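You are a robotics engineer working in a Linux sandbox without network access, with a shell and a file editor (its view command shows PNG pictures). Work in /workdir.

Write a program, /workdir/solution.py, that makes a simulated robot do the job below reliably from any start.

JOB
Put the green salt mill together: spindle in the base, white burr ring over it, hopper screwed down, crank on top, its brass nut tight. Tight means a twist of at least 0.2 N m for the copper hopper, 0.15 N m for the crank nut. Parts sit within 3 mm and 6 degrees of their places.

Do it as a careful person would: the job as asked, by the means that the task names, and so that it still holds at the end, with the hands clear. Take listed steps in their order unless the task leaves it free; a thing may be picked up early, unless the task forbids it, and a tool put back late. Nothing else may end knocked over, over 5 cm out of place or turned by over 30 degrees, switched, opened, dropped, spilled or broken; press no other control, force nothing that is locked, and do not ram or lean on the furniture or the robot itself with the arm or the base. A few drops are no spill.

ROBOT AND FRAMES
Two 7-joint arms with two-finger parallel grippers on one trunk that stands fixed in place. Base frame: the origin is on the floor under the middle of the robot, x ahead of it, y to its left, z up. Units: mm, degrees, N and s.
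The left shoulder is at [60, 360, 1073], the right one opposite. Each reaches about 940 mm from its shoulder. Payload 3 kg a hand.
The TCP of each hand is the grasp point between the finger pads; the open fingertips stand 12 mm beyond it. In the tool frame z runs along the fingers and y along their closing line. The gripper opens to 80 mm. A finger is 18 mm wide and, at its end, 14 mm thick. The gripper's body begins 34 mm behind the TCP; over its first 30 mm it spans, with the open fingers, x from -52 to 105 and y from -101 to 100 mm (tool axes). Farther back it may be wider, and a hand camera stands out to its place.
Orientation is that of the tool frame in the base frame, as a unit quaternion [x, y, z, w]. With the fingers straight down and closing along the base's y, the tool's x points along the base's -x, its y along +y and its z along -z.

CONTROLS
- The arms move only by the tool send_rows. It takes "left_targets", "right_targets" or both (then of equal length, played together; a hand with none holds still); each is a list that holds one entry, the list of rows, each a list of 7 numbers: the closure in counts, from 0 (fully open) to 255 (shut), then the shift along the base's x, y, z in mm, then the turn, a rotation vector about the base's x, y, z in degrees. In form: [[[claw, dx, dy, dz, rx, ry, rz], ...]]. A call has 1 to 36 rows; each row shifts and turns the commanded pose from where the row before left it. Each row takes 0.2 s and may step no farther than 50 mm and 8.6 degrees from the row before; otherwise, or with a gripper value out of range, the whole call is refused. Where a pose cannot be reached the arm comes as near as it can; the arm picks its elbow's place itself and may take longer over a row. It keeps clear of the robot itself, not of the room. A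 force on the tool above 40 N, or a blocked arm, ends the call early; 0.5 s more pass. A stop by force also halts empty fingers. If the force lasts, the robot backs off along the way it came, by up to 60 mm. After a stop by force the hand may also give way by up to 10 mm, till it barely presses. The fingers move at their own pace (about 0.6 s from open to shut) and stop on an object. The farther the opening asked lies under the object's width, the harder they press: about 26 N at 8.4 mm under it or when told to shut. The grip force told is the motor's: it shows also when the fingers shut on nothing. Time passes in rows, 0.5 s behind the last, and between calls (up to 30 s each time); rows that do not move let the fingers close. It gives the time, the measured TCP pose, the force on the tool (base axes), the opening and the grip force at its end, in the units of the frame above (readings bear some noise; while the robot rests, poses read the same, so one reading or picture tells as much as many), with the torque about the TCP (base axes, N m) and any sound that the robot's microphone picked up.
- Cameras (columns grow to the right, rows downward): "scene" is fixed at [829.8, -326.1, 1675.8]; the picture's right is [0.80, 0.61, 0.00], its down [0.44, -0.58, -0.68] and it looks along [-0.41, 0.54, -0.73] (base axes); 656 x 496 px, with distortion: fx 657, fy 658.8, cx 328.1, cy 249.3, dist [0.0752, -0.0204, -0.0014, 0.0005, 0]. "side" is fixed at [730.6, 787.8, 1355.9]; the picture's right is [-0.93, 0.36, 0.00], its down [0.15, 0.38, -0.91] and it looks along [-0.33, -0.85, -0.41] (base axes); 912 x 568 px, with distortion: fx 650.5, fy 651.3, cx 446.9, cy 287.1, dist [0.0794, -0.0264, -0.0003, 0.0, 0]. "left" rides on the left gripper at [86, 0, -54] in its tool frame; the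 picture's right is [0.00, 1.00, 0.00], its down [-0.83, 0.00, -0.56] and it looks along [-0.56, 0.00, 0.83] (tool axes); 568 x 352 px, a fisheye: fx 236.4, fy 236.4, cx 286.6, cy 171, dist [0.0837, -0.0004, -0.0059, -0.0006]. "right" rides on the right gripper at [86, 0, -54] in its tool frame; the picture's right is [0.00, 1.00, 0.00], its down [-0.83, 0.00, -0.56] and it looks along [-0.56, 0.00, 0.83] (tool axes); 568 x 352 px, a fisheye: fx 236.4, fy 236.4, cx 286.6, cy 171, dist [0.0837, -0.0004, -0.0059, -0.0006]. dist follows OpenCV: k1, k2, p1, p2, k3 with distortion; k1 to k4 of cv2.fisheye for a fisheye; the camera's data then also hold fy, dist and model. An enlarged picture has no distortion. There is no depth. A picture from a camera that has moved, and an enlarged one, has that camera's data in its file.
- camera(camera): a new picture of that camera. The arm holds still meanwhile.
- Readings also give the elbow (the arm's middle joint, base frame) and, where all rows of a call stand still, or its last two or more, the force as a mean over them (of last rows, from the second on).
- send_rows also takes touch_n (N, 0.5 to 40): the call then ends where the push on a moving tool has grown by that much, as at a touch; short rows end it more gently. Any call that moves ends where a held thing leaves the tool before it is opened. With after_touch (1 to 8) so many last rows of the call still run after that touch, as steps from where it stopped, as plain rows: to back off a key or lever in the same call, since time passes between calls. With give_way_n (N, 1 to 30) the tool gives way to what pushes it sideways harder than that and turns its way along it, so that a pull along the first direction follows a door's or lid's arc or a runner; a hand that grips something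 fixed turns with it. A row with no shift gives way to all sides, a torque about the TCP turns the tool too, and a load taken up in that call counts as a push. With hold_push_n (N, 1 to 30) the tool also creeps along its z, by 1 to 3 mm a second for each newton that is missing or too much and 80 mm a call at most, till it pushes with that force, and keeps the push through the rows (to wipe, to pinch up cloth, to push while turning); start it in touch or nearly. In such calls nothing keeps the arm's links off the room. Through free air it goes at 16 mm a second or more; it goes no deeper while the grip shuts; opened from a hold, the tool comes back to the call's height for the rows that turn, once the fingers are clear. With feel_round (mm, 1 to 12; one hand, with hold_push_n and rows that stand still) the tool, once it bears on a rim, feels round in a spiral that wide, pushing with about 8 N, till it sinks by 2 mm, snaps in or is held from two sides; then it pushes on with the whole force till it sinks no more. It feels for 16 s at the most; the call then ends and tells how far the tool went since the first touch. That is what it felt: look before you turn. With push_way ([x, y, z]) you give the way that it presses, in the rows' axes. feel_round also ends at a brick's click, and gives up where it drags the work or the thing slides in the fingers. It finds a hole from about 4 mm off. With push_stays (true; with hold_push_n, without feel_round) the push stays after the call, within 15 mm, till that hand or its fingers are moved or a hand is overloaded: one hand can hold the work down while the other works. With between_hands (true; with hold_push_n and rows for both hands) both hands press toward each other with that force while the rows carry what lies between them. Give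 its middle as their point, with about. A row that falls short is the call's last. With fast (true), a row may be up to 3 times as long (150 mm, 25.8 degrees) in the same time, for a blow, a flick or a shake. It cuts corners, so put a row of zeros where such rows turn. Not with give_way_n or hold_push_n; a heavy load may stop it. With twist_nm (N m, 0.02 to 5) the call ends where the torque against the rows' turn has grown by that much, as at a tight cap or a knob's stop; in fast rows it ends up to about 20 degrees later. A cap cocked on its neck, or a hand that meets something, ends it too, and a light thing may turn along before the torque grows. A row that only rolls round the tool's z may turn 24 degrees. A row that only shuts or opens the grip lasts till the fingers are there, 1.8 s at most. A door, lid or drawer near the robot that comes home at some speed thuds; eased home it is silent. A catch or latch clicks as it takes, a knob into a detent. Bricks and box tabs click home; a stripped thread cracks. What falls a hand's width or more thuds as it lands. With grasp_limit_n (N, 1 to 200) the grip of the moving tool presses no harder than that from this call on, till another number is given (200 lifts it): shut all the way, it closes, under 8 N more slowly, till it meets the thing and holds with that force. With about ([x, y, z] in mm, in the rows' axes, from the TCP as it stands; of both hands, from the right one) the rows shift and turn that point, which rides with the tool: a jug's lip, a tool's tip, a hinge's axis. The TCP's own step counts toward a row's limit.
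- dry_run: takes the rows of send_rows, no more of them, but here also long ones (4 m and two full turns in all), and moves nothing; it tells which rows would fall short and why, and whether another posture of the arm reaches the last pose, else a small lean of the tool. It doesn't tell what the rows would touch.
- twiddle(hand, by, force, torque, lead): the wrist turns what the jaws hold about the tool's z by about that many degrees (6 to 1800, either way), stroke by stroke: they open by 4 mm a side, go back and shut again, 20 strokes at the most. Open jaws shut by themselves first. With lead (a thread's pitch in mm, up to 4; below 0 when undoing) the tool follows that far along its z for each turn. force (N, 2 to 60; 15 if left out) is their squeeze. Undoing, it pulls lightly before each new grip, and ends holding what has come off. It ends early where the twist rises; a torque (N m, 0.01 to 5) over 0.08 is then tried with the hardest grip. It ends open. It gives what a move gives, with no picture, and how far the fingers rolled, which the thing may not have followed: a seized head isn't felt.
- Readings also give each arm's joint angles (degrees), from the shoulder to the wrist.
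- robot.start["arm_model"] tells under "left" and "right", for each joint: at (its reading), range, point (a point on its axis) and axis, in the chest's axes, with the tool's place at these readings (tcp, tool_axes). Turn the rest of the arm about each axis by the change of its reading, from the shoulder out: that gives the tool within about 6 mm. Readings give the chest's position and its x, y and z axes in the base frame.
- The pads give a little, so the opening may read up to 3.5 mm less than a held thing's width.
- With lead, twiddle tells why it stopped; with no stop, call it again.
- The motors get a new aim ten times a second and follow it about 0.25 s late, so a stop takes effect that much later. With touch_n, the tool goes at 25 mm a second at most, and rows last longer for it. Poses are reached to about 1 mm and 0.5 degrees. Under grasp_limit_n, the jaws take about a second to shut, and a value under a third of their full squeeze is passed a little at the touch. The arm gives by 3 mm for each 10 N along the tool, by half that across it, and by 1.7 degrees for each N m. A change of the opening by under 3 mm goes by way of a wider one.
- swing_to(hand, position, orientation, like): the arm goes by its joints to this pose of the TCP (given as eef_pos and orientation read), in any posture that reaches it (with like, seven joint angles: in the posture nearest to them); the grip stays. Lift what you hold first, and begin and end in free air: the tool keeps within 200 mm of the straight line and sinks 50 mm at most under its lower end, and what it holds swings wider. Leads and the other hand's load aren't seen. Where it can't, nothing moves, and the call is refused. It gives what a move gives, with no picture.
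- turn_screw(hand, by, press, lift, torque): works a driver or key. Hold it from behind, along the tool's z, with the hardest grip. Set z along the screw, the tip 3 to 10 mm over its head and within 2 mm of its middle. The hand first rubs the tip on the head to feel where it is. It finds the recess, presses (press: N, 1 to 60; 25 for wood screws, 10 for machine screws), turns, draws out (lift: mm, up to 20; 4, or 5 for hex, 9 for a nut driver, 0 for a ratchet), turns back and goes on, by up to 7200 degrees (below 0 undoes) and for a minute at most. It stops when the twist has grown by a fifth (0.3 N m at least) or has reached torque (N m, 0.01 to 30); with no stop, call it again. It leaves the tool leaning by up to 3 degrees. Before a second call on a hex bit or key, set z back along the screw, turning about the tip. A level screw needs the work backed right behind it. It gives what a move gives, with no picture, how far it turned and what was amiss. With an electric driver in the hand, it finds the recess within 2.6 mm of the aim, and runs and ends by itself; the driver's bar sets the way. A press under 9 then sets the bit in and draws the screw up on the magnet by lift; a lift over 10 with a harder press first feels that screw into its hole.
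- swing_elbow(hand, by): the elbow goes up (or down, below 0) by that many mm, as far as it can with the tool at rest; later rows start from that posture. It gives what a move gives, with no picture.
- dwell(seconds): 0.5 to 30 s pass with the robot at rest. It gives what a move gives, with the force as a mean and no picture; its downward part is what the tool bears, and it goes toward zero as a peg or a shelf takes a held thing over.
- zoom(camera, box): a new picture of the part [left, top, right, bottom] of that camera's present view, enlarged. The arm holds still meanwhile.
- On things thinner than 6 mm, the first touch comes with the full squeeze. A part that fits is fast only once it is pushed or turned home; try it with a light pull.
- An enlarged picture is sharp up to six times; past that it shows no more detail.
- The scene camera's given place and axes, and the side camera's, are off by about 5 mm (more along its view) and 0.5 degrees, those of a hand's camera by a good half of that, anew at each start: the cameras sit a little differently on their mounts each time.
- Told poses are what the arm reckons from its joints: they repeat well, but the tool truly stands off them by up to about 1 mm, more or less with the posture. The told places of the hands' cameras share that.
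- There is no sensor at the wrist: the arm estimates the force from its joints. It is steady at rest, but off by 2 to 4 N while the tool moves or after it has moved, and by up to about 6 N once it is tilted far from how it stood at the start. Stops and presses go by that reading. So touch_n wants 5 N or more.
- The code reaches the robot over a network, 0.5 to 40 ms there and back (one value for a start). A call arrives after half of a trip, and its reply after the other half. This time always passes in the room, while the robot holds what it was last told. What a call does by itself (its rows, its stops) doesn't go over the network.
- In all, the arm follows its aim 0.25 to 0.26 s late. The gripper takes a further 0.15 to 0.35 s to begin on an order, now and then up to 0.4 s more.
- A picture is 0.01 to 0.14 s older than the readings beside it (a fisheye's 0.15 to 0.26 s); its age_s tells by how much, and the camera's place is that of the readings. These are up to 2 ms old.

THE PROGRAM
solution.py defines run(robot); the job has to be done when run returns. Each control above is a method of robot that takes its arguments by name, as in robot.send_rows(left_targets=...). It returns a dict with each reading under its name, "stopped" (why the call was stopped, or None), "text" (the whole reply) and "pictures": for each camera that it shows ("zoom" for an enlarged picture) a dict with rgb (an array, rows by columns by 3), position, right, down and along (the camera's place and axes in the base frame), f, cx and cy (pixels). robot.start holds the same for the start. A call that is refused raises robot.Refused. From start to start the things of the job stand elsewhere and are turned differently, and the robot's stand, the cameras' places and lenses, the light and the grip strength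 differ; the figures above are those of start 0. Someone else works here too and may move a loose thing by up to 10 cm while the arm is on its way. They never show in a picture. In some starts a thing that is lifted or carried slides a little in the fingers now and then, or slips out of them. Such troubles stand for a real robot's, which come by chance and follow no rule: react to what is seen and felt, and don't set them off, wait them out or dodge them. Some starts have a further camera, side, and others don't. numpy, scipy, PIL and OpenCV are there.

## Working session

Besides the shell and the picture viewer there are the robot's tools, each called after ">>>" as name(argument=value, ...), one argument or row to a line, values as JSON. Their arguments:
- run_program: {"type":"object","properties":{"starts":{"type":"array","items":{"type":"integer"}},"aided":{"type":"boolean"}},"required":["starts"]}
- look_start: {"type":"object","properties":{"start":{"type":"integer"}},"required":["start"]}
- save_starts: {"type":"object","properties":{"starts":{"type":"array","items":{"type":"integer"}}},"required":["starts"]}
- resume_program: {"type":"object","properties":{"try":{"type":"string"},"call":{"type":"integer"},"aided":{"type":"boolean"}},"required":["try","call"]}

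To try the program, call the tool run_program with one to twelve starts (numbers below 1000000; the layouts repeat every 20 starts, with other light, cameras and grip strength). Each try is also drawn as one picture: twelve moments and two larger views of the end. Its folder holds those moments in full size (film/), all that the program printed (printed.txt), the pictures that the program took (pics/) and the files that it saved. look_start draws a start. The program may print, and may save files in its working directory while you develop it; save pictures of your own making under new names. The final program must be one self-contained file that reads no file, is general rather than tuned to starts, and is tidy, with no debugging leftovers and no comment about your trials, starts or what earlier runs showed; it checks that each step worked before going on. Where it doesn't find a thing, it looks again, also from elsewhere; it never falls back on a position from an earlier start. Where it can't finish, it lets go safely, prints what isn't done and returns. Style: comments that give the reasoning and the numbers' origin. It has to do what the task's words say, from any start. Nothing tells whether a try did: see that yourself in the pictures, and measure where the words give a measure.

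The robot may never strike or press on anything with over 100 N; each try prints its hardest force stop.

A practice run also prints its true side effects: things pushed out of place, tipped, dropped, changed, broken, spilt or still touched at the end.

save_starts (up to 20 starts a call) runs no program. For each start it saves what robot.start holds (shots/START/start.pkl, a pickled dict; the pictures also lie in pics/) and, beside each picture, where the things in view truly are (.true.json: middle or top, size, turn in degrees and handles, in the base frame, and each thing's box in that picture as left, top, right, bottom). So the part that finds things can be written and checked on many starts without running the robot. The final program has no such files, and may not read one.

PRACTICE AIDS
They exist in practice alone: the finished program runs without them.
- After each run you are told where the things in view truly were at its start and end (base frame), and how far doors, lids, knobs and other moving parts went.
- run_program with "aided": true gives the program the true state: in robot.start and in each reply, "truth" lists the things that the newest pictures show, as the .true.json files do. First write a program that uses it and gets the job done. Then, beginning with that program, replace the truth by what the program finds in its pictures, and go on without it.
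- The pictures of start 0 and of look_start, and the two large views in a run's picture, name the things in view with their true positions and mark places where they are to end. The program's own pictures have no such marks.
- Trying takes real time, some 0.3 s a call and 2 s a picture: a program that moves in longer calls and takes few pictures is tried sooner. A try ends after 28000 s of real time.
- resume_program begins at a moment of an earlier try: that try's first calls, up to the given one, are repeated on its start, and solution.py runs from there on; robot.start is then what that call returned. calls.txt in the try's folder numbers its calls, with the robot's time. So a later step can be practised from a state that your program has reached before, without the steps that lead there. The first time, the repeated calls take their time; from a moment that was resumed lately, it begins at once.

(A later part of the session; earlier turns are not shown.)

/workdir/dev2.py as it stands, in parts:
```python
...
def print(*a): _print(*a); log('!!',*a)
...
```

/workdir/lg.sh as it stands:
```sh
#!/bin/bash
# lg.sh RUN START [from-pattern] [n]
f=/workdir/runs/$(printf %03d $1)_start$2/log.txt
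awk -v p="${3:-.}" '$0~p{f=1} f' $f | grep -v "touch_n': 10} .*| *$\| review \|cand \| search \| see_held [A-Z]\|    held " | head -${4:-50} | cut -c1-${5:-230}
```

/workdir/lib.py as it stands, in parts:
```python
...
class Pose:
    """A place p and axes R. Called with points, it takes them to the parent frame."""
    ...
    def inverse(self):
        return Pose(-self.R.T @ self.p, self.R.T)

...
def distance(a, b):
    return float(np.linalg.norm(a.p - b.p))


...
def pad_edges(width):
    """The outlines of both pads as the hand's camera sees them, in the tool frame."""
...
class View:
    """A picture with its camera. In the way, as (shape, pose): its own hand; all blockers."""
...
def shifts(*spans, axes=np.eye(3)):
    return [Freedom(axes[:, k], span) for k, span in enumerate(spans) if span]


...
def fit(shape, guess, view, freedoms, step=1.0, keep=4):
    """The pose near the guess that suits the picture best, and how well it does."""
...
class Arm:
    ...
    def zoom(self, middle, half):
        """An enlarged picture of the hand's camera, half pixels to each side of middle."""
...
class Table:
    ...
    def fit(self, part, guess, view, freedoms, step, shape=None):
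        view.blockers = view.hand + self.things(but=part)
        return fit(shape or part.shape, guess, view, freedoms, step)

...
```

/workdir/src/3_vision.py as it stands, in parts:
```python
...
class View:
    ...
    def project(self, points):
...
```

>>> run_program(
  starts=[60,61,62,63,65,66,67,68,69,71,72,77],
  aided=true,
)

```text
start 60: the program ran to its end; ended at 777 s after 310 calls; force stops 0; side effects: none; picture: runs/059_start60/film.png
truly, at the start (base frame, mm): salt mill base middle [527.0, 154.0, 953.0], turned -92.0 degrees; burr spindle middle [494.0, 262.0, 976.0], turned -29.0 degrees; burr ring middle [514.0, 5.0, 929.0], turned 69.0 degrees; mill crank middle [436.0, 176.0, 937.0], turned -89.0 degrees; copper hopper middle [589.0, 11.0, 955.0], turned 10.0 degrees; crank nut middle [603.0, 340.0, 926.0], turned -10.0 degrees; spindle block middle [597.0, 275.0, 928.0], turned -90.0 degrees; dinner plate middle [795.0, 130.0, 930.0], turned -90.0 degrees; kitchen roll middle [995.0, 15.0, 1033.0], turned -90.0 degrees; cooling rack middle [805.0, 490.0, 927.0], turned -90.0 degrees
truly, at the end (base frame, mm): salt mill base middle [526.0, 154.0, 953.0], turned -100.0 degrees; burr spindle middle [526.0, 154.0, 1019.0], turned -9.0 degrees; burr ring middle [526.0, 154.0, 985.0], turned 94.0 degrees; mill crank middle [546.0, 117.0, 1077.0], turned -61.0 degrees; copper hopper middle [526.0, 154.0, 1015.0], turned -60.0 degrees; crank nut middle [526.0, 153.0, 1077.0], turned -69.0 degrees
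truly, parts that move: end drawer slides from 0 (shut) to 400 (open) mm: 0 at the start, 0 to 0 on the way, 0 at the end; linen drawer slides from 0 (shut) to 400 (open) mm: 0 at the start, 0 to 0 on the way, 0 at the end
The mill is together.

start 61: the program ran to its end; ended at 824 s after 347 calls; force stops 0; side effects: none; picture: runs/059_start61/film.png
truly, at the start (base frame, mm): salt mill base middle [570.0, 63.0, 953.0], turned -93.0 degrees; burr spindle middle [561.0, 256.0, 976.0], turned -159.0 degrees; burr ring middle [491.0, -91.0, 929.0], turned 86.0 degrees; mill crank middle [507.0, 224.0, 937.0], turned 84.0 degrees; copper hopper middle [595.0, -69.0, 955.0], turned 46.0 degrees; crank nut middle [514.0, -35.0, 926.0], turned 104.0 degrees; spindle block middle [597.0, 175.0, 928.0], turned -90.0 degrees; dinner plate middle [795.0, 30.0, 930.0], turned -90.0 degrees; cooling rack middle [805.0, 390.0, 927.0], turned -90.0 degrees
truly, at the end (base frame, mm): salt mill base middle [569.0, 63.0, 953.0], turned -106.0 degrees; burr spindle middle [569.0, 63.0, 1019.0], turned 41.0 degrees; burr ring middle [569.0, 63.0, 985.0], turned 102.0 degrees; mill crank middle [582.0, 24.0, 1077.0], turned -72.0 degrees; copper hopper middle [569.0, 63.0, 1015.0], turned -27.0 degrees; crank nut middle [569.0, 62.0, 1077.0], turned -169.0 degrees
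The mill is together.

start 62: the program ran to its end; ended at 504 s after 194 calls; force stops 0; side effects: sm spindle on the floor; picture: runs/059_start62/film.png
truly, at the start (base frame, mm): salt mill base middle [488.0, 90.0, 953.0], turned -97.0 degrees; burr spindle middle [434.0, 160.0, 928.0], turned -85.0 degrees; burr ring middle [546.0, -53.0, 929.0], turned 55.0 degrees; mill crank middle [426.0, 271.0, 937.0], turned 86.0 degrees; copper hopper middle [457.0, -93.0, 955.0], turned -55.0 degrees; crank nut middle [569.0, 316.0, 926.0], turned -123.0 degrees; spindle block middle [507.0, 230.0, 928.0], turned -96.0 degrees; dinner plate middle [745.0, 80.0, 930.0], turned -90.0 degrees; kitchen roll middle [945.0, -35.0, 1033.0], turned -90.0 degrees; end drawer middle [575.0, 128.0, 770.0], slid to 0.0 (shut 0.0, open 400.0); cooling rack middle [755.0, 440.0, 927.0], turned -90.0 degrees
truly, at the end (base frame, mm): salt mill base middle [520.0, 28.0, 953.0], turned -103.0 degrees; burr spindle middle [243.0, 126.0, 10.0], turned 31.0 degrees; burr ring middle [546.0, -53.0, 929.0], turned 55.0 degrees; mill crank middle [426.0, 271.0, 937.0], turned 86.0 degrees; copper hopper middle [457.0, -93.0, 955.0], turned -55.0 degrees; crank nut middle [569.0, 316.0, 926.0], turned -123.0 degrees; spindle block middle [507.0, 230.0, 928.0], turned -96.0 degrees
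truly, parts that move: end drawer slides from 0 (shut) to 400 (open) mm: 0 at the start, 0 to 0 on the way, 0 at the end
spindle: as it is held, the spindle cannot be brought to the mill
spindle: the spindle slipped out of the fingers
spindle: the spindle is nowhere to be seen
spindle: the spindle is nowhere to be seen
Gave up: the spindle could not be mounted. Not done: spindle, burr ring, hopper, crank, nut.

start 63: the program ran to its end; ended at 829 s after 336 calls; force stops 0; side effects: none; picture: runs/059_start63/film.png
truly, at the start (base frame, mm): salt mill base middle [644.0, -77.0, 953.0], turned 118.0 degrees; burr spindle middle [686.0, 188.0, 976.0], turned -86.0 degrees; burr ring middle [560.0, -223.0, 929.0], turned -66.0 degrees; mill crank middle [592.0, 35.0, 937.0], turned -5.0 degrees; copper hopper middle [686.0, -213.0, 955.0], turned 41.0 degrees; crank nut middle [604.0, 88.0, 926.0], turned 10.0 degrees; spindle block middle [697.0, 75.0, 928.0], turned -90.0 degrees
truly, at the end (base frame, mm): salt mill base middle [644.0, -77.0, 953.0], turned 109.0 degrees; burr spindle middle [644.0, -76.0, 1019.0], turned -16.0 degrees; burr ring middle [644.0, -76.0, 985.0], turned -151.0 degrees; mill crank middle [629.0, -38.0, 1077.0], turned 112.0 degrees; copper hopper middle [644.0, -77.0, 1015.0], turned -30.0 degrees; crank nut middle [644.0, -76.0, 1077.0], turned -75.0 degrees
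truly, parts that move: end drawer slides from 0 (shut) to 400 (open) mm: 0 at the start, 0 to 0 on the way, 0 at the end; linen drawer slides from 0 (shut) to 400 (open) mm: 0 at the start, 0 to 0 on the way, 0 at the end
The mill is together.

start 65: the program ran to its end; ended at 883 s after 397 calls; force stops 0; side effects: none; picture: runs/059_start65/film.png
truly, at the start (base frame, mm): salt mill base middle [511.0, -8.0, 953.0], turned -102.0 degrees; burr spindle middle [482.0, 93.0, 976.0], turned -17.0 degrees; burr ring middle [393.0, -15.0, 929.0], turned 74.0 degrees; mill crank middle [424.0, 236.0, 937.0], turned -128.0 degrees; copper hopper middle [486.0, -130.0, 955.0], turned -98.0 degrees; crank nut middle [562.0, 243.0, 926.0], turned 72.0 degrees; spindle block middle [547.0, 125.0, 928.0], turned -90.0 degrees; cooling rack middle [755.0, 340.0, 927.0], turned -90.0 degrees; dinner plate middle [745.0, -20.0, 930.0], turned -90.0 degrees
truly, at the end (base frame, mm): salt mill base middle [510.0, -8.0, 953.0], turned -114.0 degrees; burr spindle middle [510.0, -8.0, 1019.0], turned -50.0 degrees; burr ring middle [510.0, -8.0, 985.0], turned 79.0 degrees; mill crank middle [501.0, -49.0, 1077.0], turned -103.0 degrees; copper hopper middle [510.0, -8.0, 1015.0], turned -175.0 degrees; crank nut middle [509.0, -9.0, 1077.0], turned -80.0 degrees
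truly, parts that move: end drawer slides from 0 (shut) to 400 (open) mm: 0 at the start, 0 to 0 on the way, 0 at the end; linen drawer slides from 0 (shut) to 400 (open) mm: 0 at the start, 0 to 0 on the way, 0 at the end
hopper: the hopper is no longer there
nut: the nut slipped out of the fingers
The mill is together.

start 66: the program ran to its end; ended at 810 s after 348 calls; force stops 0; side effects: none; picture: runs/059_start66/film.png
truly, at the start (base frame, mm): salt mill base middle [422.0, 50.0, 953.0], turned -42.0 degrees; burr spindle middle [530.0, 202.0, 976.0], turned 27.0 degrees; burr ring middle [555.0, -190.0, 929.0], turned 56.0 degrees; mill crank middle [438.0, 178.0, 937.0], turned -20.0 degrees; copper hopper middle [489.0, -102.0, 955.0], turned 25.0 degrees; crank nut middle [463.0, -180.0, 926.0], turned -124.0 degrees; spindle block middle [547.0, 125.0, 928.0], turned -90.0 degrees
truly, at the end (base frame, mm): salt mill base middle [423.0, 50.0, 953.0], turned -55.0 degrees; burr spindle middle [423.0, 51.0, 1019.0], turned -140.0 degrees; burr ring middle [423.0, 50.0, 985.0], turned 143.0 degrees; mill crank middle [411.0, 90.0, 1077.0], turned 108.0 degrees; copper hopper middle [423.0, 50.0, 1015.0], turned -48.0 degrees; crank nut middle [423.0, 51.0, 1077.0], turned 13.0 degrees
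truly, parts that move: end drawer slides from 0 (shut) to 400 (open) mm: 0 at the start, 0 to 0 on the way, 0 at the end; linen drawer slides from 0 (shut) to 400 (open) mm: 0 at the start, 0 to 0 on the way, 0 at the end
The mill is together.

start 67: the program ran to its end; ended at 814 s after 338 calls; force stops 0; side effects: none; picture: runs/059_start67/film.png
truly, at the start (base frame, mm): salt mill base middle [576.0, 70.0, 953.0], turned 89.0 degrees; burr spindle middle [499.0, 178.0, 976.0], turned -60.0 degrees; burr ring middle [471.0, -40.0, 929.0], turned 5.0 degrees; mill crank middle [489.0, 234.0, 937.0], turned 176.0 degrees; copper hopper middle [570.0, -51.0, 955.0], turned 67.0 degrees; crank nut middle [527.0, -126.0, 926.0], turned 50.0 degrees; spindle block middle [597.0, 175.0, 928.0], turned -90.0 degrees; dinner plate middle [795.0, 30.0, 930.0], turned -90.0 degrees; cooling rack middle [805.0, 390.0, 927.0], turned -90.0 degrees; kitchen roll middle [995.0, -85.0, 1033.0], turned -90.0 degrees
truly, at the end (base frame, mm): salt mill base middle [574.0, 70.0, 953.0], turned 73.0 degrees; burr spindle middle [574.0, 70.0, 1019.0], turned -9.0 degrees; burr ring middle [574.0, 69.0, 985.0], turned -1.0 degrees; mill crank middle [554.0, 106.0, 1077.0], turned 118.0 degrees; copper hopper middle [574.0, 70.0, 1015.0], turned -39.0 degrees; crank nut middle [574.0, 70.0, 1077.0], turned 21.0 degrees
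truly, parts that move: end drawer slides from 0 (shut) to 400 (open) mm: 0 at the start, 0 to 0 on the way, 0 at the end; linen drawer slides from 0 (shut) to 400 (open) mm: 0 at the start, 0 to 0 on the way, 0 at the end
The mill is together.

start 68: the program ran to its end; ended at 866 s after 361 calls; force stops 0; side effects: none; picture: runs/059_start68/film.png
truly, at the start (base frame, mm): salt mill base middle [485.0, 256.0, 953.0], turned 2.0 degrees; burr spindle middle [616.0, 357.0, 976.0], turned 78.0 degrees; burr ring middle [507.0, 15.0, 929.0], turned -31.0 degrees; mill crank middle [504.0, 420.0, 937.0], turned -68.0 degrees; copper hopper middle [597.0, 66.0, 955.0], turned 44.0 degrees; crank nut middle [582.0, 166.0, 926.0], turned 111.0 degrees; spindle block middle [597.0, 275.0, 928.0], turned -90.0 degrees; cooling rack middle [805.0, 490.0, 927.0], turned -90.0 degrees
truly, at the end (base frame, mm): salt mill base middle [484.0, 257.0, 953.0], turned -9.0 degrees; burr spindle middle [484.0, 257.0, 1019.0], turned 175.0 degrees; burr ring middle [485.0, 257.0, 985.0], turned 57.0 degrees; mill crank middle [507.0, 222.0, 1077.0], turned -57.0 degrees; copper hopper middle [484.0, 257.0, 1015.0], turned -23.0 degrees; crank nut middle [485.0, 256.0, 1077.0], turned 116.0 degrees
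truly, parts that move: end drawer slides from 0 (shut) to 400 (open) mm: 0 at the start, 0 to 0 on the way, 0 at the end; linen drawer slides from 0 (shut) to 400 (open) mm: 0 at the start, 0 to 0 on the way, 0 at the end
The mill is together.

start 69: the program ran to its end; ended at 855 s after 357 calls; force stops 0; side effects: none; picture: runs/059_start69/film.png
truly, at the start (base frame, mm): salt mill base middle [580.0, -27.0, 953.0], turned -82.0 degrees; burr spindle middle [471.0, 150.0, 976.0], turned 176.0 degrees; burr ring middle [496.0, -150.0, 929.0], turned 165.0 degrees; mill crank middle [517.0, 141.0, 937.0], turned -87.0 degrees; copper hopper middle [598.0, -148.0, 955.0], turned 72.0 degrees; crank nut middle [569.0, 190.0, 926.0], turned 85.0 degrees; spindle block middle [597.0, 125.0, 928.0], turned -90.0 degrees; dinner plate middle [795.0, -20.0, 930.0], turned -90.0 degrees
truly, at the end (base frame, mm): salt mill base middle [580.0, -26.0, 953.0], turned -93.0 degrees; burr spindle middle [580.0, -27.0, 1019.0], turned -146.0 degrees; burr ring middle [580.0, -26.0, 985.0], turned 118.0 degrees; mill crank middle [588.0, -67.0, 1077.0], turned -79.0 degrees; copper hopper middle [580.0, -26.0, 1015.0], turned -1.0 degrees; crank nut middle [580.0, -27.0, 1077.0], turned 4.0 degrees
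truly, parts that move: end drawer slides from 0 (shut) to 400 (open) mm: 0 at the start, 0 to 0 on the way, 0 at the end; linen drawer slides from 0 (shut) to 400 (open) mm: 0 at the start, 0 to 0 on the way, 0 at the end
The mill is together.

start 71: the program ran to its end; ended at 893 s after 377 calls; force stops 0; side effects: none; picture: runs/059_start71/film.png
truly, at the start (base frame, mm): salt mill base middle [573.0, -7.0, 953.0], turned -159.0 degrees; burr spindle middle [464.0, -78.0, 976.0], turned -77.0 degrees; burr ring middle [457.0, -160.0, 929.0], turned 65.0 degrees; mill crank middle [528.0, 196.0, 937.0], turned 15.0 degrees; copper hopper middle [597.0, -132.0, 955.0], turned 164.0 degrees; crank nut middle [455.0, -8.0, 926.0], turned 20.0 degrees; spindle block middle [597.0, 125.0, 928.0], turned -90.0 degrees
truly, at the end (base frame, mm): salt mill base middle [573.0, -6.0, 953.0], turned -169.0 degrees; burr spindle middle [572.0, -6.0, 1019.0], turned -144.0 degrees; burr ring middle [573.0, -6.0, 985.0], turned -27.0 degrees; mill crank middle [582.0, -46.0, 1077.0], turned -76.0 degrees; copper hopper middle [573.0, -6.0, 1015.0], turned 93.0 degrees; crank nut middle [573.0, -7.0, 1077.0], turned 159.0 degrees
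truly, parts that move: end drawer slides from 0 (shut) to 400 (open) mm: 0 at the start, 0 to 0 on the way, 0 at the end; linen drawer slides from 0 (shut) to 400 (open) mm: 0 at the start, 0 to 0 on the way, 0 at the end
crank: the crank slipped out of the fingers
The mill is together.

start 72: the program ran to its end; ended at 798 s after 343 calls; force stops 0; side effects: none; picture: runs/059_start72/film.png
truly, at the start (base frame, mm): salt mill base middle [546.0, 76.0, 953.0], turned -76.0 degrees; burr spindle middle [490.0, 329.0, 976.0], turned 138.0 degrees; burr ring middle [560.0, 344.0, 929.0], turned 144.0 degrees; mill crank middle [460.0, 219.0, 937.0], turned -90.0 degrees; copper hopper middle [430.0, -54.0, 955.0], turned 39.0 degrees; crank nut middle [602.0, -33.0, 926.0], turned -114.0 degrees; spindle block middle [597.0, 225.0, 928.0], turned -90.0 degrees; dinner plate middle [795.0, 80.0, 930.0], turned -90.0 degrees; cooling rack middle [805.0, 440.0, 927.0], turned -90.0 degrees; kitchen roll middle [995.0, -35.0, 1033.0], turned -90.0 degrees
truly, at the end (base frame, mm): salt mill base middle [545.0, 77.0, 953.0], turned -89.0 degrees; burr spindle middle [545.0, 76.0, 1019.0], turned -139.0 degrees; burr ring middle [545.0, 77.0, 985.0], turned 108.0 degrees; mill crank middle [559.0, 37.0, 1077.0], turned -71.0 degrees; copper hopper middle [545.0, 77.0, 1015.0], turned -29.0 degrees; crank nut middle [546.0, 76.0, 1077.0], turned -75.0 degrees
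truly, parts that move: end drawer slides from 0 (shut) to 400 (open) mm: 0 at the start, 0 to 0 on the way, 0 at the end; linen drawer slides from 0 (shut) to 400 (open) mm: 0 at the start, 0 to 0 on the way, 0 at the end
The mill is together.

start 77: the program ran to its end; ended at 1064 s after 490 calls; force stops 0; side effects: none; picture: runs/059_start77/film.png
truly, at the start (base frame, mm): salt mill base middle [507.0, 100.0, 953.0], turned -90.0 degrees; burr spindle middle [445.0, 160.0, 928.0], turned -70.0 degrees; burr ring middle [437.0, 5.0, 929.0], turned 86.0 degrees; mill crank middle [443.0, 291.0, 937.0], turned 126.0 degrees; copper hopper middle [549.0, -33.0, 955.0], turned -34.0 degrees; crank nut middle [416.0, 125.0, 926.0], turned 70.0 degrees; spindle block middle [549.0, 226.0, 928.0], turned -89.0 degrees; cooling rack middle [755.0, 440.0, 927.0], turned -90.0 degrees; dinner plate middle [745.0, 80.0, 930.0], turned -90.0 degrees
truly, at the end (base frame, mm): salt mill base middle [554.0, 116.0, 953.0], turned -109.0 degrees; burr spindle middle [554.0, 116.0, 1019.0], turned -75.0 degrees; burr ring middle [554.0, 116.0, 985.0], turned 87.0 degrees; mill crank middle [570.0, 77.0, 1077.0], turned -67.0 degrees; copper hopper middle [554.0, 116.0, 1015.0], turned -97.0 degrees; crank nut middle [554.0, 115.0, 1077.0], turned -165.0 degrees
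truly, parts that move: end drawer slides from 0 (shut) to 400 (open) mm: 0 at the start, 0 to 0 on the way, 0 at the end; linen drawer slides from 0 (shut) to 400 (open) mm: 0 at the start, 0 to 0 on the way, 0 at the end
crank: the crank slipped out of the fingers
crank: as it is held, the crank cannot be brought to the mill
crank: the crank slipped out of the fingers
crank: the crank slipped out of the fingers
The mill is together.
```

```bash
cd /workdir; ./lg.sh 59 62 "mount spindle" 70 250
```

```text
[16.4 cpu 5] mount spindle
[16.4 cpu 5] pick spindle
[16.4 cpu 5] go_to_lookout
    ident wooden block [508.1, 231.7, 916.3] ax[0.0, 0.0] up yaw84.1 s=0.71 TRUE 0
    ident crank [424.7, 232.6, 916.3] ax[0.0, 0.0] up yaw86.2 s=0.75 TRUE 0
    ident nut [571.1, 318.2, 916.3] ax[0.0, 0.0] up yaw35.2 s=0.86 TRUE 0
    ident spindle [466.9, 209.2, 932.6] ax[-33.9, -55.4] side yaw-34.1 s=0.62 TRUE 96
[19.2 cpu 42] plan_grasp spindle
    -> left [443.3, 174.5, 932.8] yaw 56 tilt -30
[66.4 cpu 45] plan_grasp spindle
    -> left [442.4, 172.3, 932.8] yaw 57 tilt -30
    truth [('base', [520.0, 28.0, 953.0], -103.0, 0)]
    fit#13 see_loose SPINDLE [465.6, 207.7, 932.7] ax[-33.9, -55.4] side yaw-34.2 s=0.72 moved [0.4, 0.1, 0.2]
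    [101.1] left send_rows {'touch_n': 7} -> [441.7, 173.4, 935.8] yaw 56 tilt 30 w=28.2 gf=0.1 F=[0.1, -0.3, 1.6] Tz=-0.13 | 
    [102.4] left send_rows {'touch_n': 7} -> [442.0, 173.6, 933.3] yaw 56 tilt 30 w=28.2 gf=0.1 F=[0.0, -1.0, 1.7] Tz=-0.06 | 
    [104.0] left send_rows {'grasp_limit_n': 200} -> [442.0, 173.4, 933.8] yaw 55 tilt 30 w=11.5 gf=23.4 F=[-1.4, -0.7, 4.6] Tz=-0.02 | 
[105.1 cpu 47] insert left
!! spindle: as it is held, the spindle cannot be brought to the mill
[105.1 cpu 47] recover
[112.9 cpu 47] put_down left
[112.9 cpu 47] see_held left
    truth [('spindle', [434.0, 162.0, 1045.0], -70.0, 96)]
  HELD spindle true-est [-0.3, 0.1, 2.4] true-prior [1.3, 2.9, 1.7] tilt true 96 est 96.4
    [129.0] left send_rows {'touch_n': 8} -> [532.8, 403.9, 943.0] yaw -120 tilt 30 w=11.5 gf=23.9 F=[-0.4, -0.5, -0.2] Tz=-0.01 | 
    [130.7] left send_rows {'touch_n': 8} -> [533.5, 403.8, 934.0] yaw -120 tilt 30 w=11.5 gf=24.0 F=[0.3, 0.9, 1.1] Tz=-0.08 | stopped in row 6 (left hand): the force on the tool changed by as much as was asked; the commanded pose now lies on the ro
[132.0 cpu 48] pick spindle
[132.0 cpu 48] plan_grasp spindle
    -> left [554.8, 440.5, 932.8] yaw 60 tilt -30
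    truth [('spindle', [540.0, 415.0, 928.0], 116.0, 96)]
[147.2 cpu 53] plan_grasp spindle
    -> left [544.6, 423.5, 932.8] yaw 60 tilt -30
    fit#21 see_loose SPINDLE [511.1, 365.5, 932.4] ax[29.8, 59.4] side yaw150.0 s=0.73 moved [0.4, 0.2, -0.1]
    [167.9] left send_rows {'touch_n': 7} -> [544.8, 423.6, 935.3] yaw 60 tilt 30 w=27.5 gf=0.0 F=[-0.9, -0.4, 1.7] Tz=-0.04 | 
    [169.0] left send_rows {'touch_n': 7} -> [544.9, 423.7, 933.0] yaw 60 tilt 30 w=27.5 gf=0.1 F=[-0.3, -0.7, 1.9] Tz=-0.12 | 
    [170.5] left send_rows {'grasp_limit_n': 200} -> [544.9, 423.7, 933.0] yaw 60 tilt 30 w=11.5 gf=24.3 F=[-0.2, -0.9, 1.7] Tz=-0.1 | 
[171.7 cpu 56] insert left
    [183.8] left send_rows {} -> [474.6, 137.8, 1100.1] yaw -74 tilt 66 w=0.0 gf=18.9 F=[-1.4, 0.1, 0.7] Tz=-0.03 | heard: thud
!! spindle: the spindle slipped out of the fingers
[183.8 cpu 56] recover
    [185.2] left dwell {'seconds': 0.8} -> [474.6, 137.9, 1100.0] yaw -74 tilt 66 w=0.0 gf=18.3 F=[-1.6, 0.1, 0.9] Tz=0.03 | heard: thud
    [186.3] left send_rows {} -> [474.6, 137.9, 1100.0] yaw -74 tilt 66 w=14.1 gf=0.1 F=[-1.3, 0.1, 0.8] Tz=-0.01 | heard: thud
[187.9 cpu 56] pick spindle
[187.9 cpu 56] plan_grasp spindle
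    -> left [476.9, 130.5, 1005.8] yaw -75 tilt -0
    truth [('spindle', [243.0, 126.0, 10.0], 31.0, 96)]
    ident mill [521.0, 27.6, 916.3] ax[0.0, 0.0] up yaw-70.8 s=0.77 TRUE 0
    ident burr ring [546.9, -53.3, 916.3] ax[0.0, 0.0] up yaw-71.5 s=0.70 TRUE 0
[196.1 cpu 80] go_to_lookout
[221.8 cpu 90] go_to_lookout
[235.2 cpu 98] go_to_lookout
[251.6 cpu 107] go_to_lookout
    ident spindle [630.4, 410.2, 932.6] ax[83.4, 2.5] side yaw92.5 s=0.38 FALSE 96
    ident spindle [756.6, -156.2, 932.6] ax[69.0, -20.0] side yaw69.9 s=0.32 FALSE 96
    ident spindle [629.2, 412.1, 932.6] ax[83.9, 0.5] side yaw90.5 s=0.37 FALSE 96
[268.1 cpu 123] go_to_lookout
[290.8 cpu 132] go_to_lookout
    ident spindle [986.4, 333.7, 932.6] ax[-1.7, 83.7] side yaw-178.3 s=0.39 FALSE 96
[308.7 cpu 143] go_to_lookout
[323.9 cpu 155] go_to_lookout
!! spindle: the spindle is nowhere to be seen
[343.9 cpu 165] recover
[355.4 cpu 165] pick spindle
[355.4 cpu 165] go_to_lookout
[363.8 cpu 175] go_to_lookout
[377.0 cpu 184] go_to_lookout
[394.2 cpu 193] go_to_lookout
    ident spindle [630.0, 398.0, 932.6] ax[83.5, 2.4] side yaw92.4 s=0.35 FALSE 96
    ident spindle [760.3, -157.0, 932.6] ax[68.9, -20.1] side yaw69.8 s=0.33 FALSE 96
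[411.4 cpu 208] go_to_lookout
[432.8 cpu 218] go_to_lookout
```

View /workdir/runs/059_start62/film.png

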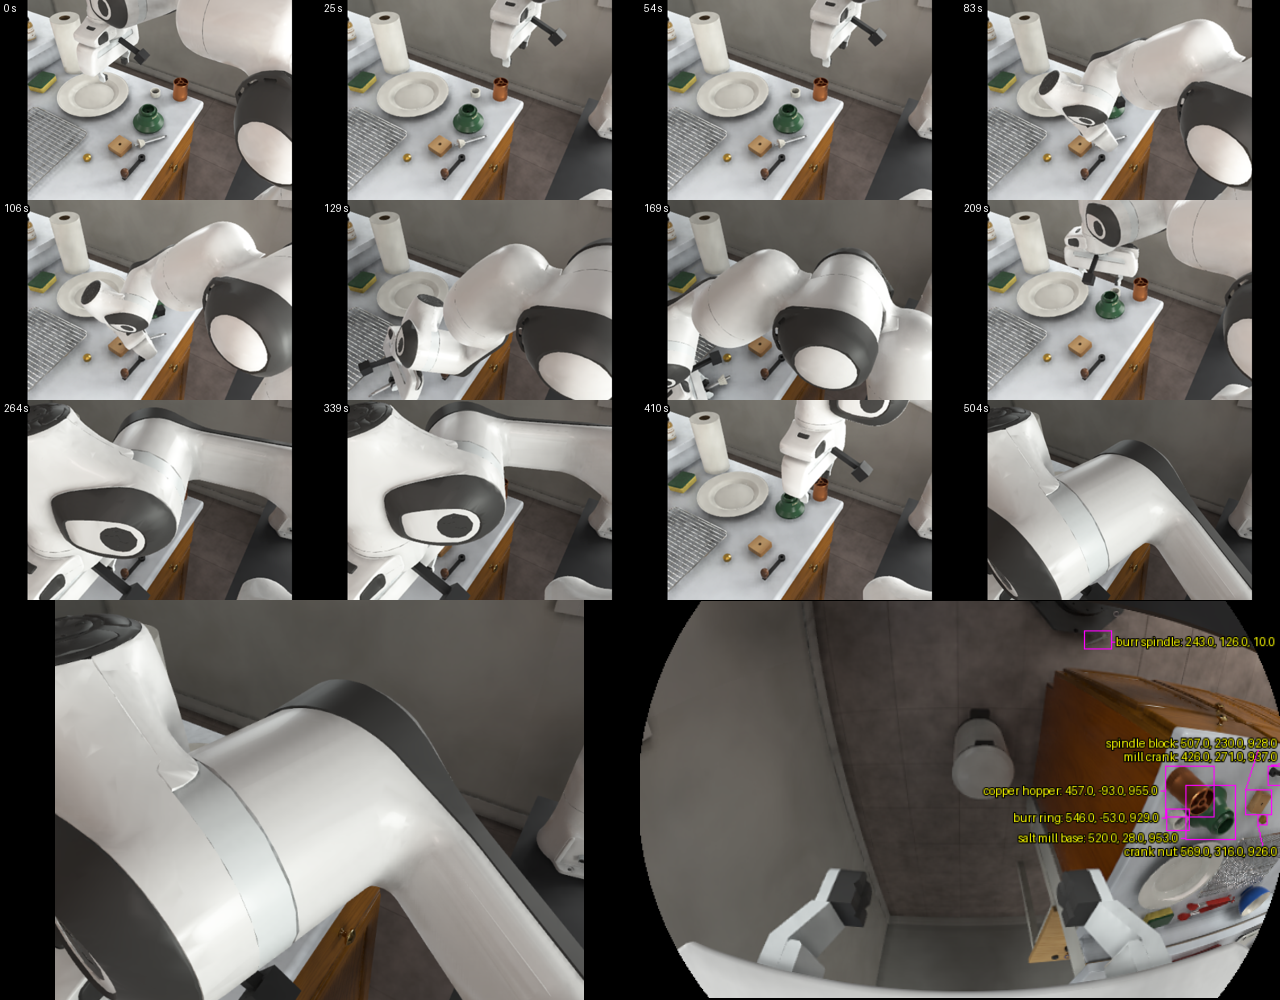

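```bash
cd /workdir && grep -h "calibrate pads" runs/05[1-9]*/log.txt | sed 's/.* s=\([0-9.]*\).*/\1/' | sort -n | awk '{a[NR]=$1} END{print NR, a[1],a[2],a[3],a[int(NR/2)],a[NR]}'; grep -h "find_base" runs/05[1-9]*/log.txt | sed 's/.*fit#[0-9]* //' | awk '{print $(NF-4), $(NF-2),$(NF-1),$NF, $5}' | sort | head -50 | column -c 200; cat margins.py | head -20
```

```text
106 0.64 0.66 0.74 0.87 0.96
import glob,re,sys,collections,numpy as np
D=collections.defaultdict(list)
for f in sorted(glob.glob(f'runs/{sys.argv[1] if len(sys.argv)>1 else "0[4-9]*"}/log.txt')):
    last=None
    for l in list(open(f))+['x']:
        m=re.match(r'\s+fit#(\d+) (\w+) (\w+) .* s=([-\d.]+)',l)
        if l.strip().startswith('truth'): continue
        key=m and (m[2],m[3])
        if last and key!=last[0]: D[last[0]].append((last[1],last[2])); last=None
        if m: last=(key,max(float(m[4]),last[1] if last else 0),f.split('/')[1].replace('_start','/')+'#'+m[1])
for k,v in sorted(D.items()):
    if k[0] in('review','identify','search'): continue
    v.sort(); print(f'{k[0]:16}{k[1]:12} n={len(v):3} med={v[len(v)//2][0]:.2f}',' '.join(f'{s:.2f}@{w}' for s,w in v[:4]))bash: column: command not found
```

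```bash
cd /workdir && python3 margins.py '05[3-9]*' ; grep "calibrate pads" runs/05[1-9]*/log.txt | awk '{for(i=1;i<=NF;i++) if($i~/^s=/) print $i,$1,$2,$(NF-2),$(NF-1),$NF}' | sort | head -4; grep -h "fit#.* find_base" runs/05[1-9]*/log.txt | sed 's/.*s=//' | sort | awk '{printf "%s | ", $0} NR%4==0{print ""}' | head -8
```

```text
calibrate       pads         n= 46 med=0.89 0.82@053/47#2 0.83@059/65#2 0.84@054/16#2 0.84@057/37#2
find_base       BASE         n= 44 med=0.76 0.62@059/65#3 0.65@054/16#3 0.68@059/68#3 0.68@059/69#3
recognise       BLOCK        n=  2 med=0.65 0.65@055/44#8 0.65@055/44#9
recognise       CRANK        n=  6 med=0.79 0.58@055/44#329 0.74@055/44#337 0.76@055/44#315 0.79@055/44#24
recognise       HOPPER       n=  1 med=0.89 0.89@055/44#5
recognise       NUT          n=  2 med=0.87 0.76@055/44#42 0.87@055/44#43
recognise       RING         n=  9 med=0.63 0.37@055/44#41 0.42@055/44#191 0.48@055/44#147 0.63@055/44#111
see_crank       CRANK        n= 73 med=0.75 0.59@053/48#97 0.59@059/68#93 0.60@057/58#74 0.65@053/52#88
see_held        CRANK        n= 65 med=0.83 0.60@053/41#73 0.63@053/41#65 0.63@053/45#65 0.65@053/45#71
see_held        HOPPER       n= 47 med=0.88 0.76@053/43#52 0.76@053/43#57 0.80@056/46#17 0.83@053/41#46
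see_held        NUT          n= 43 med=0.81 0.47@054/43#288 0.69@058/50#92 0.70@054/16#61 0.74@053/43#92
see_held        RING         n= 59 med=0.82 0.58@055/44#271 0.59@054/16#22 0.59@055/44#265 0.60@055/44#275
see_held        SPINDLE      n= 44 med=0.67 0.60@057/24#17 0.60@057/50#15 0.60@059/72#17 0.61@057/53#16
see_loose       CRANK        n= 49 med=0.86 0.02@057/58#53 0.05@055/44#301 0.07@057/22#56 0.14@057/53#54
see_loose       HOPPER       n= 60 med=0.86 0.05@059/65#41 0.06@054/15#39 0.09@057/64#42 0.13@053/52#36
see_loose       NUT          n= 54 med=0.90 0.01@057/59#76 0.02@053/41#85 0.30@053/52#70 0.54@054/43#282
see_loose       RING         n= 48 med=0.86 0.73@054/16#16 0.74@057/64#27 0.77@053/48#40 0.78@054/46#14
see_loose       SPINDLE      n= 44 med=0.67 0.42@053/57#22 0.50@053/41#19 0.53@059/68#17 0.54@057/53#12
see_mill        BASE         n=153 med=0.74 0.10@059/77#20 0.54@059/68#35 0.55@057/64#33 0.56@053/41#37
see_mill        MILL         n=320 med=0.78 0.55@057/64#100 0.58@059/68#57 0.59@059/63#90 0.60@057/24#92
see_rider       HOPPER       n=144 med=0.86 0.76@059/68#54 0.78@057/64#59 0.79@057/64#55 0.79@059/65#54
see_rider       HUB          n= 36 med=0.75 0.60@053/41#79 0.65@053/43#85 0.66@057/56#91 0.67@058/50#76
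see_rider       NUT          n=183 med=0.84 0.66@057/64#98 0.68@053/47#84 0.69@059/67#86 0.70@059/61#86
see_rider       RING         n= 36 med=0.85 0.76@059/69#35 0.77@053/41#39 0.77@058/50#42 0.77@059/72#33
see_rider       SPINDLE      n= 40 med=0.73 0.09@057/56#17 0.09@057/56#20 0.15@057/56#23 0.59@059/61#20
see_spindle_end SPINDLE_END  n= 99 med=0.78 0.00@053/52#84 0.39@058/70#94 0.49@057/37#72 0.49@058/50#106
s=0.64 runs/057_start64/log.txt: fit#2 [0.7, -3.2, 0.7]
s=0.66 runs/053_start57/log.txt: fit#1 [-4.2, 1.7, 7.4]
s=0.74 runs/059_start68/log.txt: fit#2 [4.2, 0.3, -2.8]
s=0.76 runs/058_start70/log.txt: fit#1 [-3.9, 1.2, 2.2]
0.62 moved [-6.4, -6.9, 11.7] | 0.65 moved [-3.2, -3.0, 6.9] | 0.66 moved [-3.1, -3.0, 6.9] | 0.68 moved [-1.5, -4.1, 16.6] | 
0.68 moved [-6.7, -6.7, 8.4] | 0.69 moved [-2.6, -0.7, 6.2] | 0.71 moved [1.6, -4.9, 2.6] | 0.71 moved [1.9, -2.5, 1.2] | 
0.71 moved [1.9, -2.6, 1.0] | 0.71 moved [2.1, -8.1, 10.2] | 0.72 moved [-0.2, -4.3, 8.0] | 0.72 moved [2.2, -7.2, 4.6] | 
0.72 moved [3.4, -6.7, 2.2] | 0.73 moved [-0.2, -4.5, 8.0] | 0.73 moved [-4.2, -0.8, 5.7] | 0.74 moved [-1.9, -6.1, 2.3] | 
0.75 moved [-2.2, -3.7, 4.8] | 0.75 moved [-3.2, -2.7, 4.4] | 0.75 moved [-3.4, -2.7, 4.7] | 0.75 moved [-3.4, 0.8, 5.0] | 
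0.75 moved [-6.5, -1.7, 5.6] | 0.75 moved [9.8, -6.6, 9.4] | 0.76 moved [-3.0, -3.3, 2.8] | 0.76 moved [-3.1, -6.0, 7.3] | 
0.76 moved [0.6, -1.7, 6.1] | 0.76 moved [1.8, -3.3, 5.7] | 0.76 moved [3.4, -2.0, -2.5] | 0.77 moved [-4.0, -8.8, 8.7] | 
0.77 moved [0.1, -6.7, 11.2] | 0.77 moved [1.6, -5.9, 9.1] | 0.77 moved [1.8, -3.5, 2.0] | 0.77 moved [1.8, -6.0, 8.5] | 
```

```bash
cd /workdir && python3 - <<'E'
import cv2,numpy as np
ims=[cv2.resize(cv2.imread(f),(480,480)) for f in ('runs/057_start64/fit_002.jpg','runs/053_start57/fit_001.jpg','runs/059_start68/fit_002.jpg')]
cv2.imwrite('v/a.png',np.hstack(ims))
E
```

```text
(no output)
```

View /workdir/v/a.png

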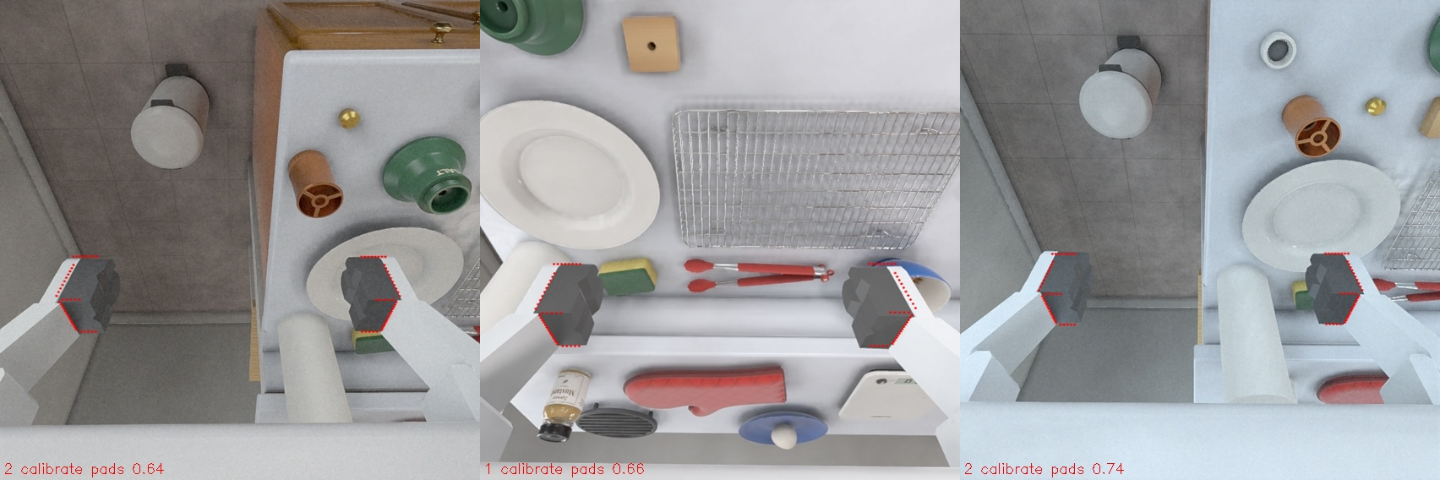

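```bash
cd /workdir && ls runs/057_start64/pics | head -12; cat runs/057_start64/pics/00[1-9]*zoom.json | head -c 1200; echo; head -12 runs/057_start64/calls.txt | cut -c1-200; head -8 runs/057_start64/log.txt | cut -c1-200; ls t*.py | tr '\n' ' '
```

```text
000_left.json
000_left.png
000_right.json
000_right.png
000_scene.json
000_scene.png
000_side.json
000_side.png
004_zoom.json
004_zoom.png
007_zoom.json
007_zoom.png
{"position": [390.2, 93.5, 1307.3], "right": [0.0012, 1.0, -0.0005], "down": [0.8307, -0.0007, 0.5568], "along": [0.5568, -0.0011, -0.8307], "f": 350.7, "cx": 284.0, "cy": 196.8, "age_s": 0.226}{"position": [380.4, -332.3, 1265.4], "right": [0.0, 1.0, -0.001], "down": [0.8277, 0.0005, 0.5613], "along": [0.5613, -0.0008, -0.8277], "f": 349.2, "cx": 280.3, "cy": 197.8, "age_s": 0.251}
1 5.8 s send_rows
2 7.1 s dwell
3 7.1 s zoom
4 8.2 s send_rows
5 9.6 s dwell
6 9.6 s zoom
7 13.3 s send_rows
8 13.3 s dry_run
9 15.8 s send_rows
10 17.2 s dwell
11 17.2 s zoom
12 17.6 s dry_run
    fit#1 calibrate pads [474.2, 93.3, 1252.4] ax[-0.3, -0.0] down yaw179.9 s=0.90 moved [-2.0, 0.1, -0.1]
    fit#2 calibrate pads [467.2, -334.9, 1211.9] ax[-0.0, -0.0] down yaw-180.0 s=0.64 moved [0.7, -3.2, 0.7]
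[9.6 cpu 6] go_to_lookout
    fit#3 find_base BASE [619.8, -67.5, 917.7] ax[0.0, 0.0] up yaw47.7 s=0.69 moved [-2.6, -0.7, 6.2]
[17.2 cpu 6] mount spindle
[17.2 cpu 6] pick spindle
[17.2 cpu 6] go_to_lookout
    [18.6] right send_rows {'touch_n': 10} -> [469.4, -67.9, 1257.2] yaw 0 tilt 0 w=80.0 gf=0.0 F=[-0.4, -0.5, 0.8] Tz=-0.14 | 
t1.py t10.py t11.py t12.py t13.py t14.py t15.py t16.py t17.py t18.py t19.py t2.py t20.py t21.py t22.py t23.py t24.py t25.py t26.py t27.py t28.py t29.py t3.py t30.py t31.py t4.py t5.py t6.py t7.py t9.py tl.py 
```

```bash
cd /workdir && cat > t32.py <<'E'
import glob,json,sys,time,numpy as np,cv2
from lib import *
def load(j):
    d=json.load(open(j)); d['rgb']=np.ascontiguousarray(cv2.imread(j[:-4]+'png')[...,::-1]); return View(d)
R=Rotation.from_matrix(np.array([[0,1,0],[-.83,0,-.56],[-.56,0,.83]]).T).as_matrix()
mount=Pose([86,0,-54],R)
out=[]
for run in sorted(glob.glob('runs/05[1379]_start*')+glob.glob('runs/058*')):
    for k,j in enumerate(sorted(glob.glob(run+'/pics/*zoom.json'))[:2]):
        v=load(j); tool=v.camera@mount.inverse(); sh=pad_edges(80)
        t=time.time(); a,sa=fit(sh,tool,v,shifts(9,9,9)); t1=time.time()
        b,sb=fit(sh,tool,v,shifts(9,9,9),0.7,16); t2=time.time()
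        f=lambda p:np.round(tool.inverse()(p.p),1).tolist()
        if sb-sa>0.02 or sa<0.8 or distance(a,b)>0.4: print(run[5:],k,f(a),round(sa,2),'|',f(b),round(sb,2),f'{t1-t:.2f} {t2-t1:.2f}')
        out.append((sa,sb,*f(b)))
out=np.array(out); print(len(out),np.sort(out[:,1])[:8].round(2),out[:,2:].std(0),np.abs(out[:,2:]).max(0),out[:,2:].mean(0))
E
python3 t32.py
```

```text
051_start18 1 [-0.9, -1.1, 3.9] 0.77 | [-0.9, -1.1, 3.9] 0.77 0.13 0.30
053_start41 1 [1.5, -2.2, -2.0] 0.79 | [1.5, -2.2, -2.0] 0.79 0.13 0.31
053_start57 0 [4.0, 2.1, -6.9] 0.67 | [4.0, 2.1, -6.9] 0.67 0.13 0.29
057_start37 1 [2.3, 3.7, -0.6] 0.79 | [2.3, 3.7, -0.6] 0.79 0.15 0.38
057_start64 1 [-0.8, -2.6, -0.3] 0.67 | [-0.8, -2.6, -0.3] 0.67 0.16 0.36
059_start65 1 [-3.8, 2.4, 4.5] 0.78 | [-3.8, 2.4, 4.5] 0.78 0.14 0.37
059_start66 1 [2.7, 1.5, -7.3] 0.79 | [2.7, 1.5, -7.3] 0.79 0.15 0.36
059_start68 1 [-3.7, 0.6, 3.5] 0.78 | [-3.7, 0.6, 3.5] 0.77 0.15 0.37
88 [0.67 0.67 0.77 0.77 0.78 0.79 0.79 0.79] [2.41670324 1.83995346 3.0592969 ] [5.1 6.6 8.4] [ 0.6         0.11590909 -0.20454545]
```

```bash
cd /workdir && sed -i 's/b,sb=fit(sh,tool,v,shifts(9,9,9),0.7,16)/b,sb=fit(sh,tool,v,shifts(10,10,20,axes=v.camera.R),1,8)/; s/f=lambda p:np.round(tool.inverse()(p.p),1).tolist()/f=lambda p:np.round((p.p-tool.p)@v.camera.R,1).tolist()/' t32.py && python3 t32.py
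```

```text
051_start18 1 [-1.1, -1.4, 3.8] 0.77 | [-1.1, -1.4, 3.7] 0.76 0.12 0.24
053_start41 1 [-2.2, -0.2, -2.5] 0.79 | [-2.2, -0.2, -2.5] 0.79 0.16 0.33
053_start57 0 [2.1, 0.5, -8.0] 0.67 | [2.1, 0.5, -8.0] 0.67 0.13 0.27
057_start37 1 [3.7, -1.6, -1.8] 0.79 | [3.7, -1.6, -1.8] 0.79 0.14 0.30
057_start64 1 [-2.6, 0.8, 0.2] 0.67 | [-2.6, 0.8, 0.2] 0.67 0.14 0.28
059_start65 1 [2.4, 0.6, 5.9] 0.78 | [2.4, 0.6, 5.9] 0.78 0.15 0.34
059_start66 1 [1.5, 1.9, -7.5] 0.79 | [1.5, 1.9, -7.5] 0.79 0.15 0.28
059_start68 1 [0.6, 1.1, 4.9] 0.78 | [0.6, 1.1, 4.9] 0.78 0.15 0.28
88 [0.67 0.67 0.76 0.78 0.78 0.79 0.79 0.79] [1.83826374 1.7273131  3.49213328] [6.6 4.7 8. ] [ 0.11477273 -0.38409091 -0.49772727]
```

```bash
cd /workdir && cat > t33.py <<'E'
exec(open('t32.py').read().split('out=[]')[0])
rows=[]
for run,k in (('057_start64',1),('053_start57',0),('059_start60',0)):
    v=load(sorted(glob.glob(f'runs/{run}/pics/*zoom.json'))[k]); tool=v.camera@mount.inverse(); sh=pad_edges(80)
    a,s=fit(sh,tool,v,shifts(9,9,9))
    for w in (74,76,78,80,82,84):
        b,sb=fit(pad_edges(w),tool,v,shifts(9,9,9)); print(run,w,np.round(tool.inverse()(b.p),1),round(sb,2))
    row=[]
    for side in (-1,1):
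        c=v.project(a((0,side*45,2))).astype(int); x0,y0=np.clip(c-65,0,568-130)
        im=cv2.resize(v.rgb[y0:y0+130,x0:x0+130],None,fx=3,fy=3,interpolation=cv2.INTER_CUBIC)
        for u in v.project(a(sh.points)): cv2.circle(im,tuple(np.round((u-(x0,y0)+.5)*3-.5).astype(int).tolist()),1,(255,0,0),-1)
        row.append(im)
    rows.append(np.vstack(row))
cv2.imwrite('v/a.png',np.hstack(rows)[...,::-1])
E
python3 t33.py
```

```text
057_start64 74 [ 2.9 -2.4 -3.3] 0.7
057_start64 76 [ 1.7 -2.4 -2.3] 0.73
057_start64 78 [ 0.7 -2.5 -1.3] 0.69
057_start64 80 [-0.8 -2.6 -0.3] 0.67
057_start64 82 [-2.4 -2.6  0.7] 0.68
057_start64 84 [-4.1 -2.7  1.7] 0.66
053_start57 74 [ 8.4  2.  -9.5] 0.59
053_start57 76 [ 6.7  2.  -8.7] 0.66
053_start57 78 [ 5.4  2.1 -7.8] 0.68
053_start57 80 [ 4.   2.1 -6.9] 0.67
053_start57 82 [ 2.5  2.2 -6. ] 0.66
053_start57 84 [ 0.9  2.2 -5.2] 0.66
059_start60 74 [4.2 0.4 0. ] 0.75
059_start60 76 [2.4 0.4 1.1] 0.87
059_start60 78 [0.8 0.4 2.2] 0.94
059_start60 80 [-0.7  0.4  3.3] 0.95
059_start60 82 [-2.2  0.4  4.3] 0.94
059_start60 84 [-3.9  0.4  5.4] 0.91
```

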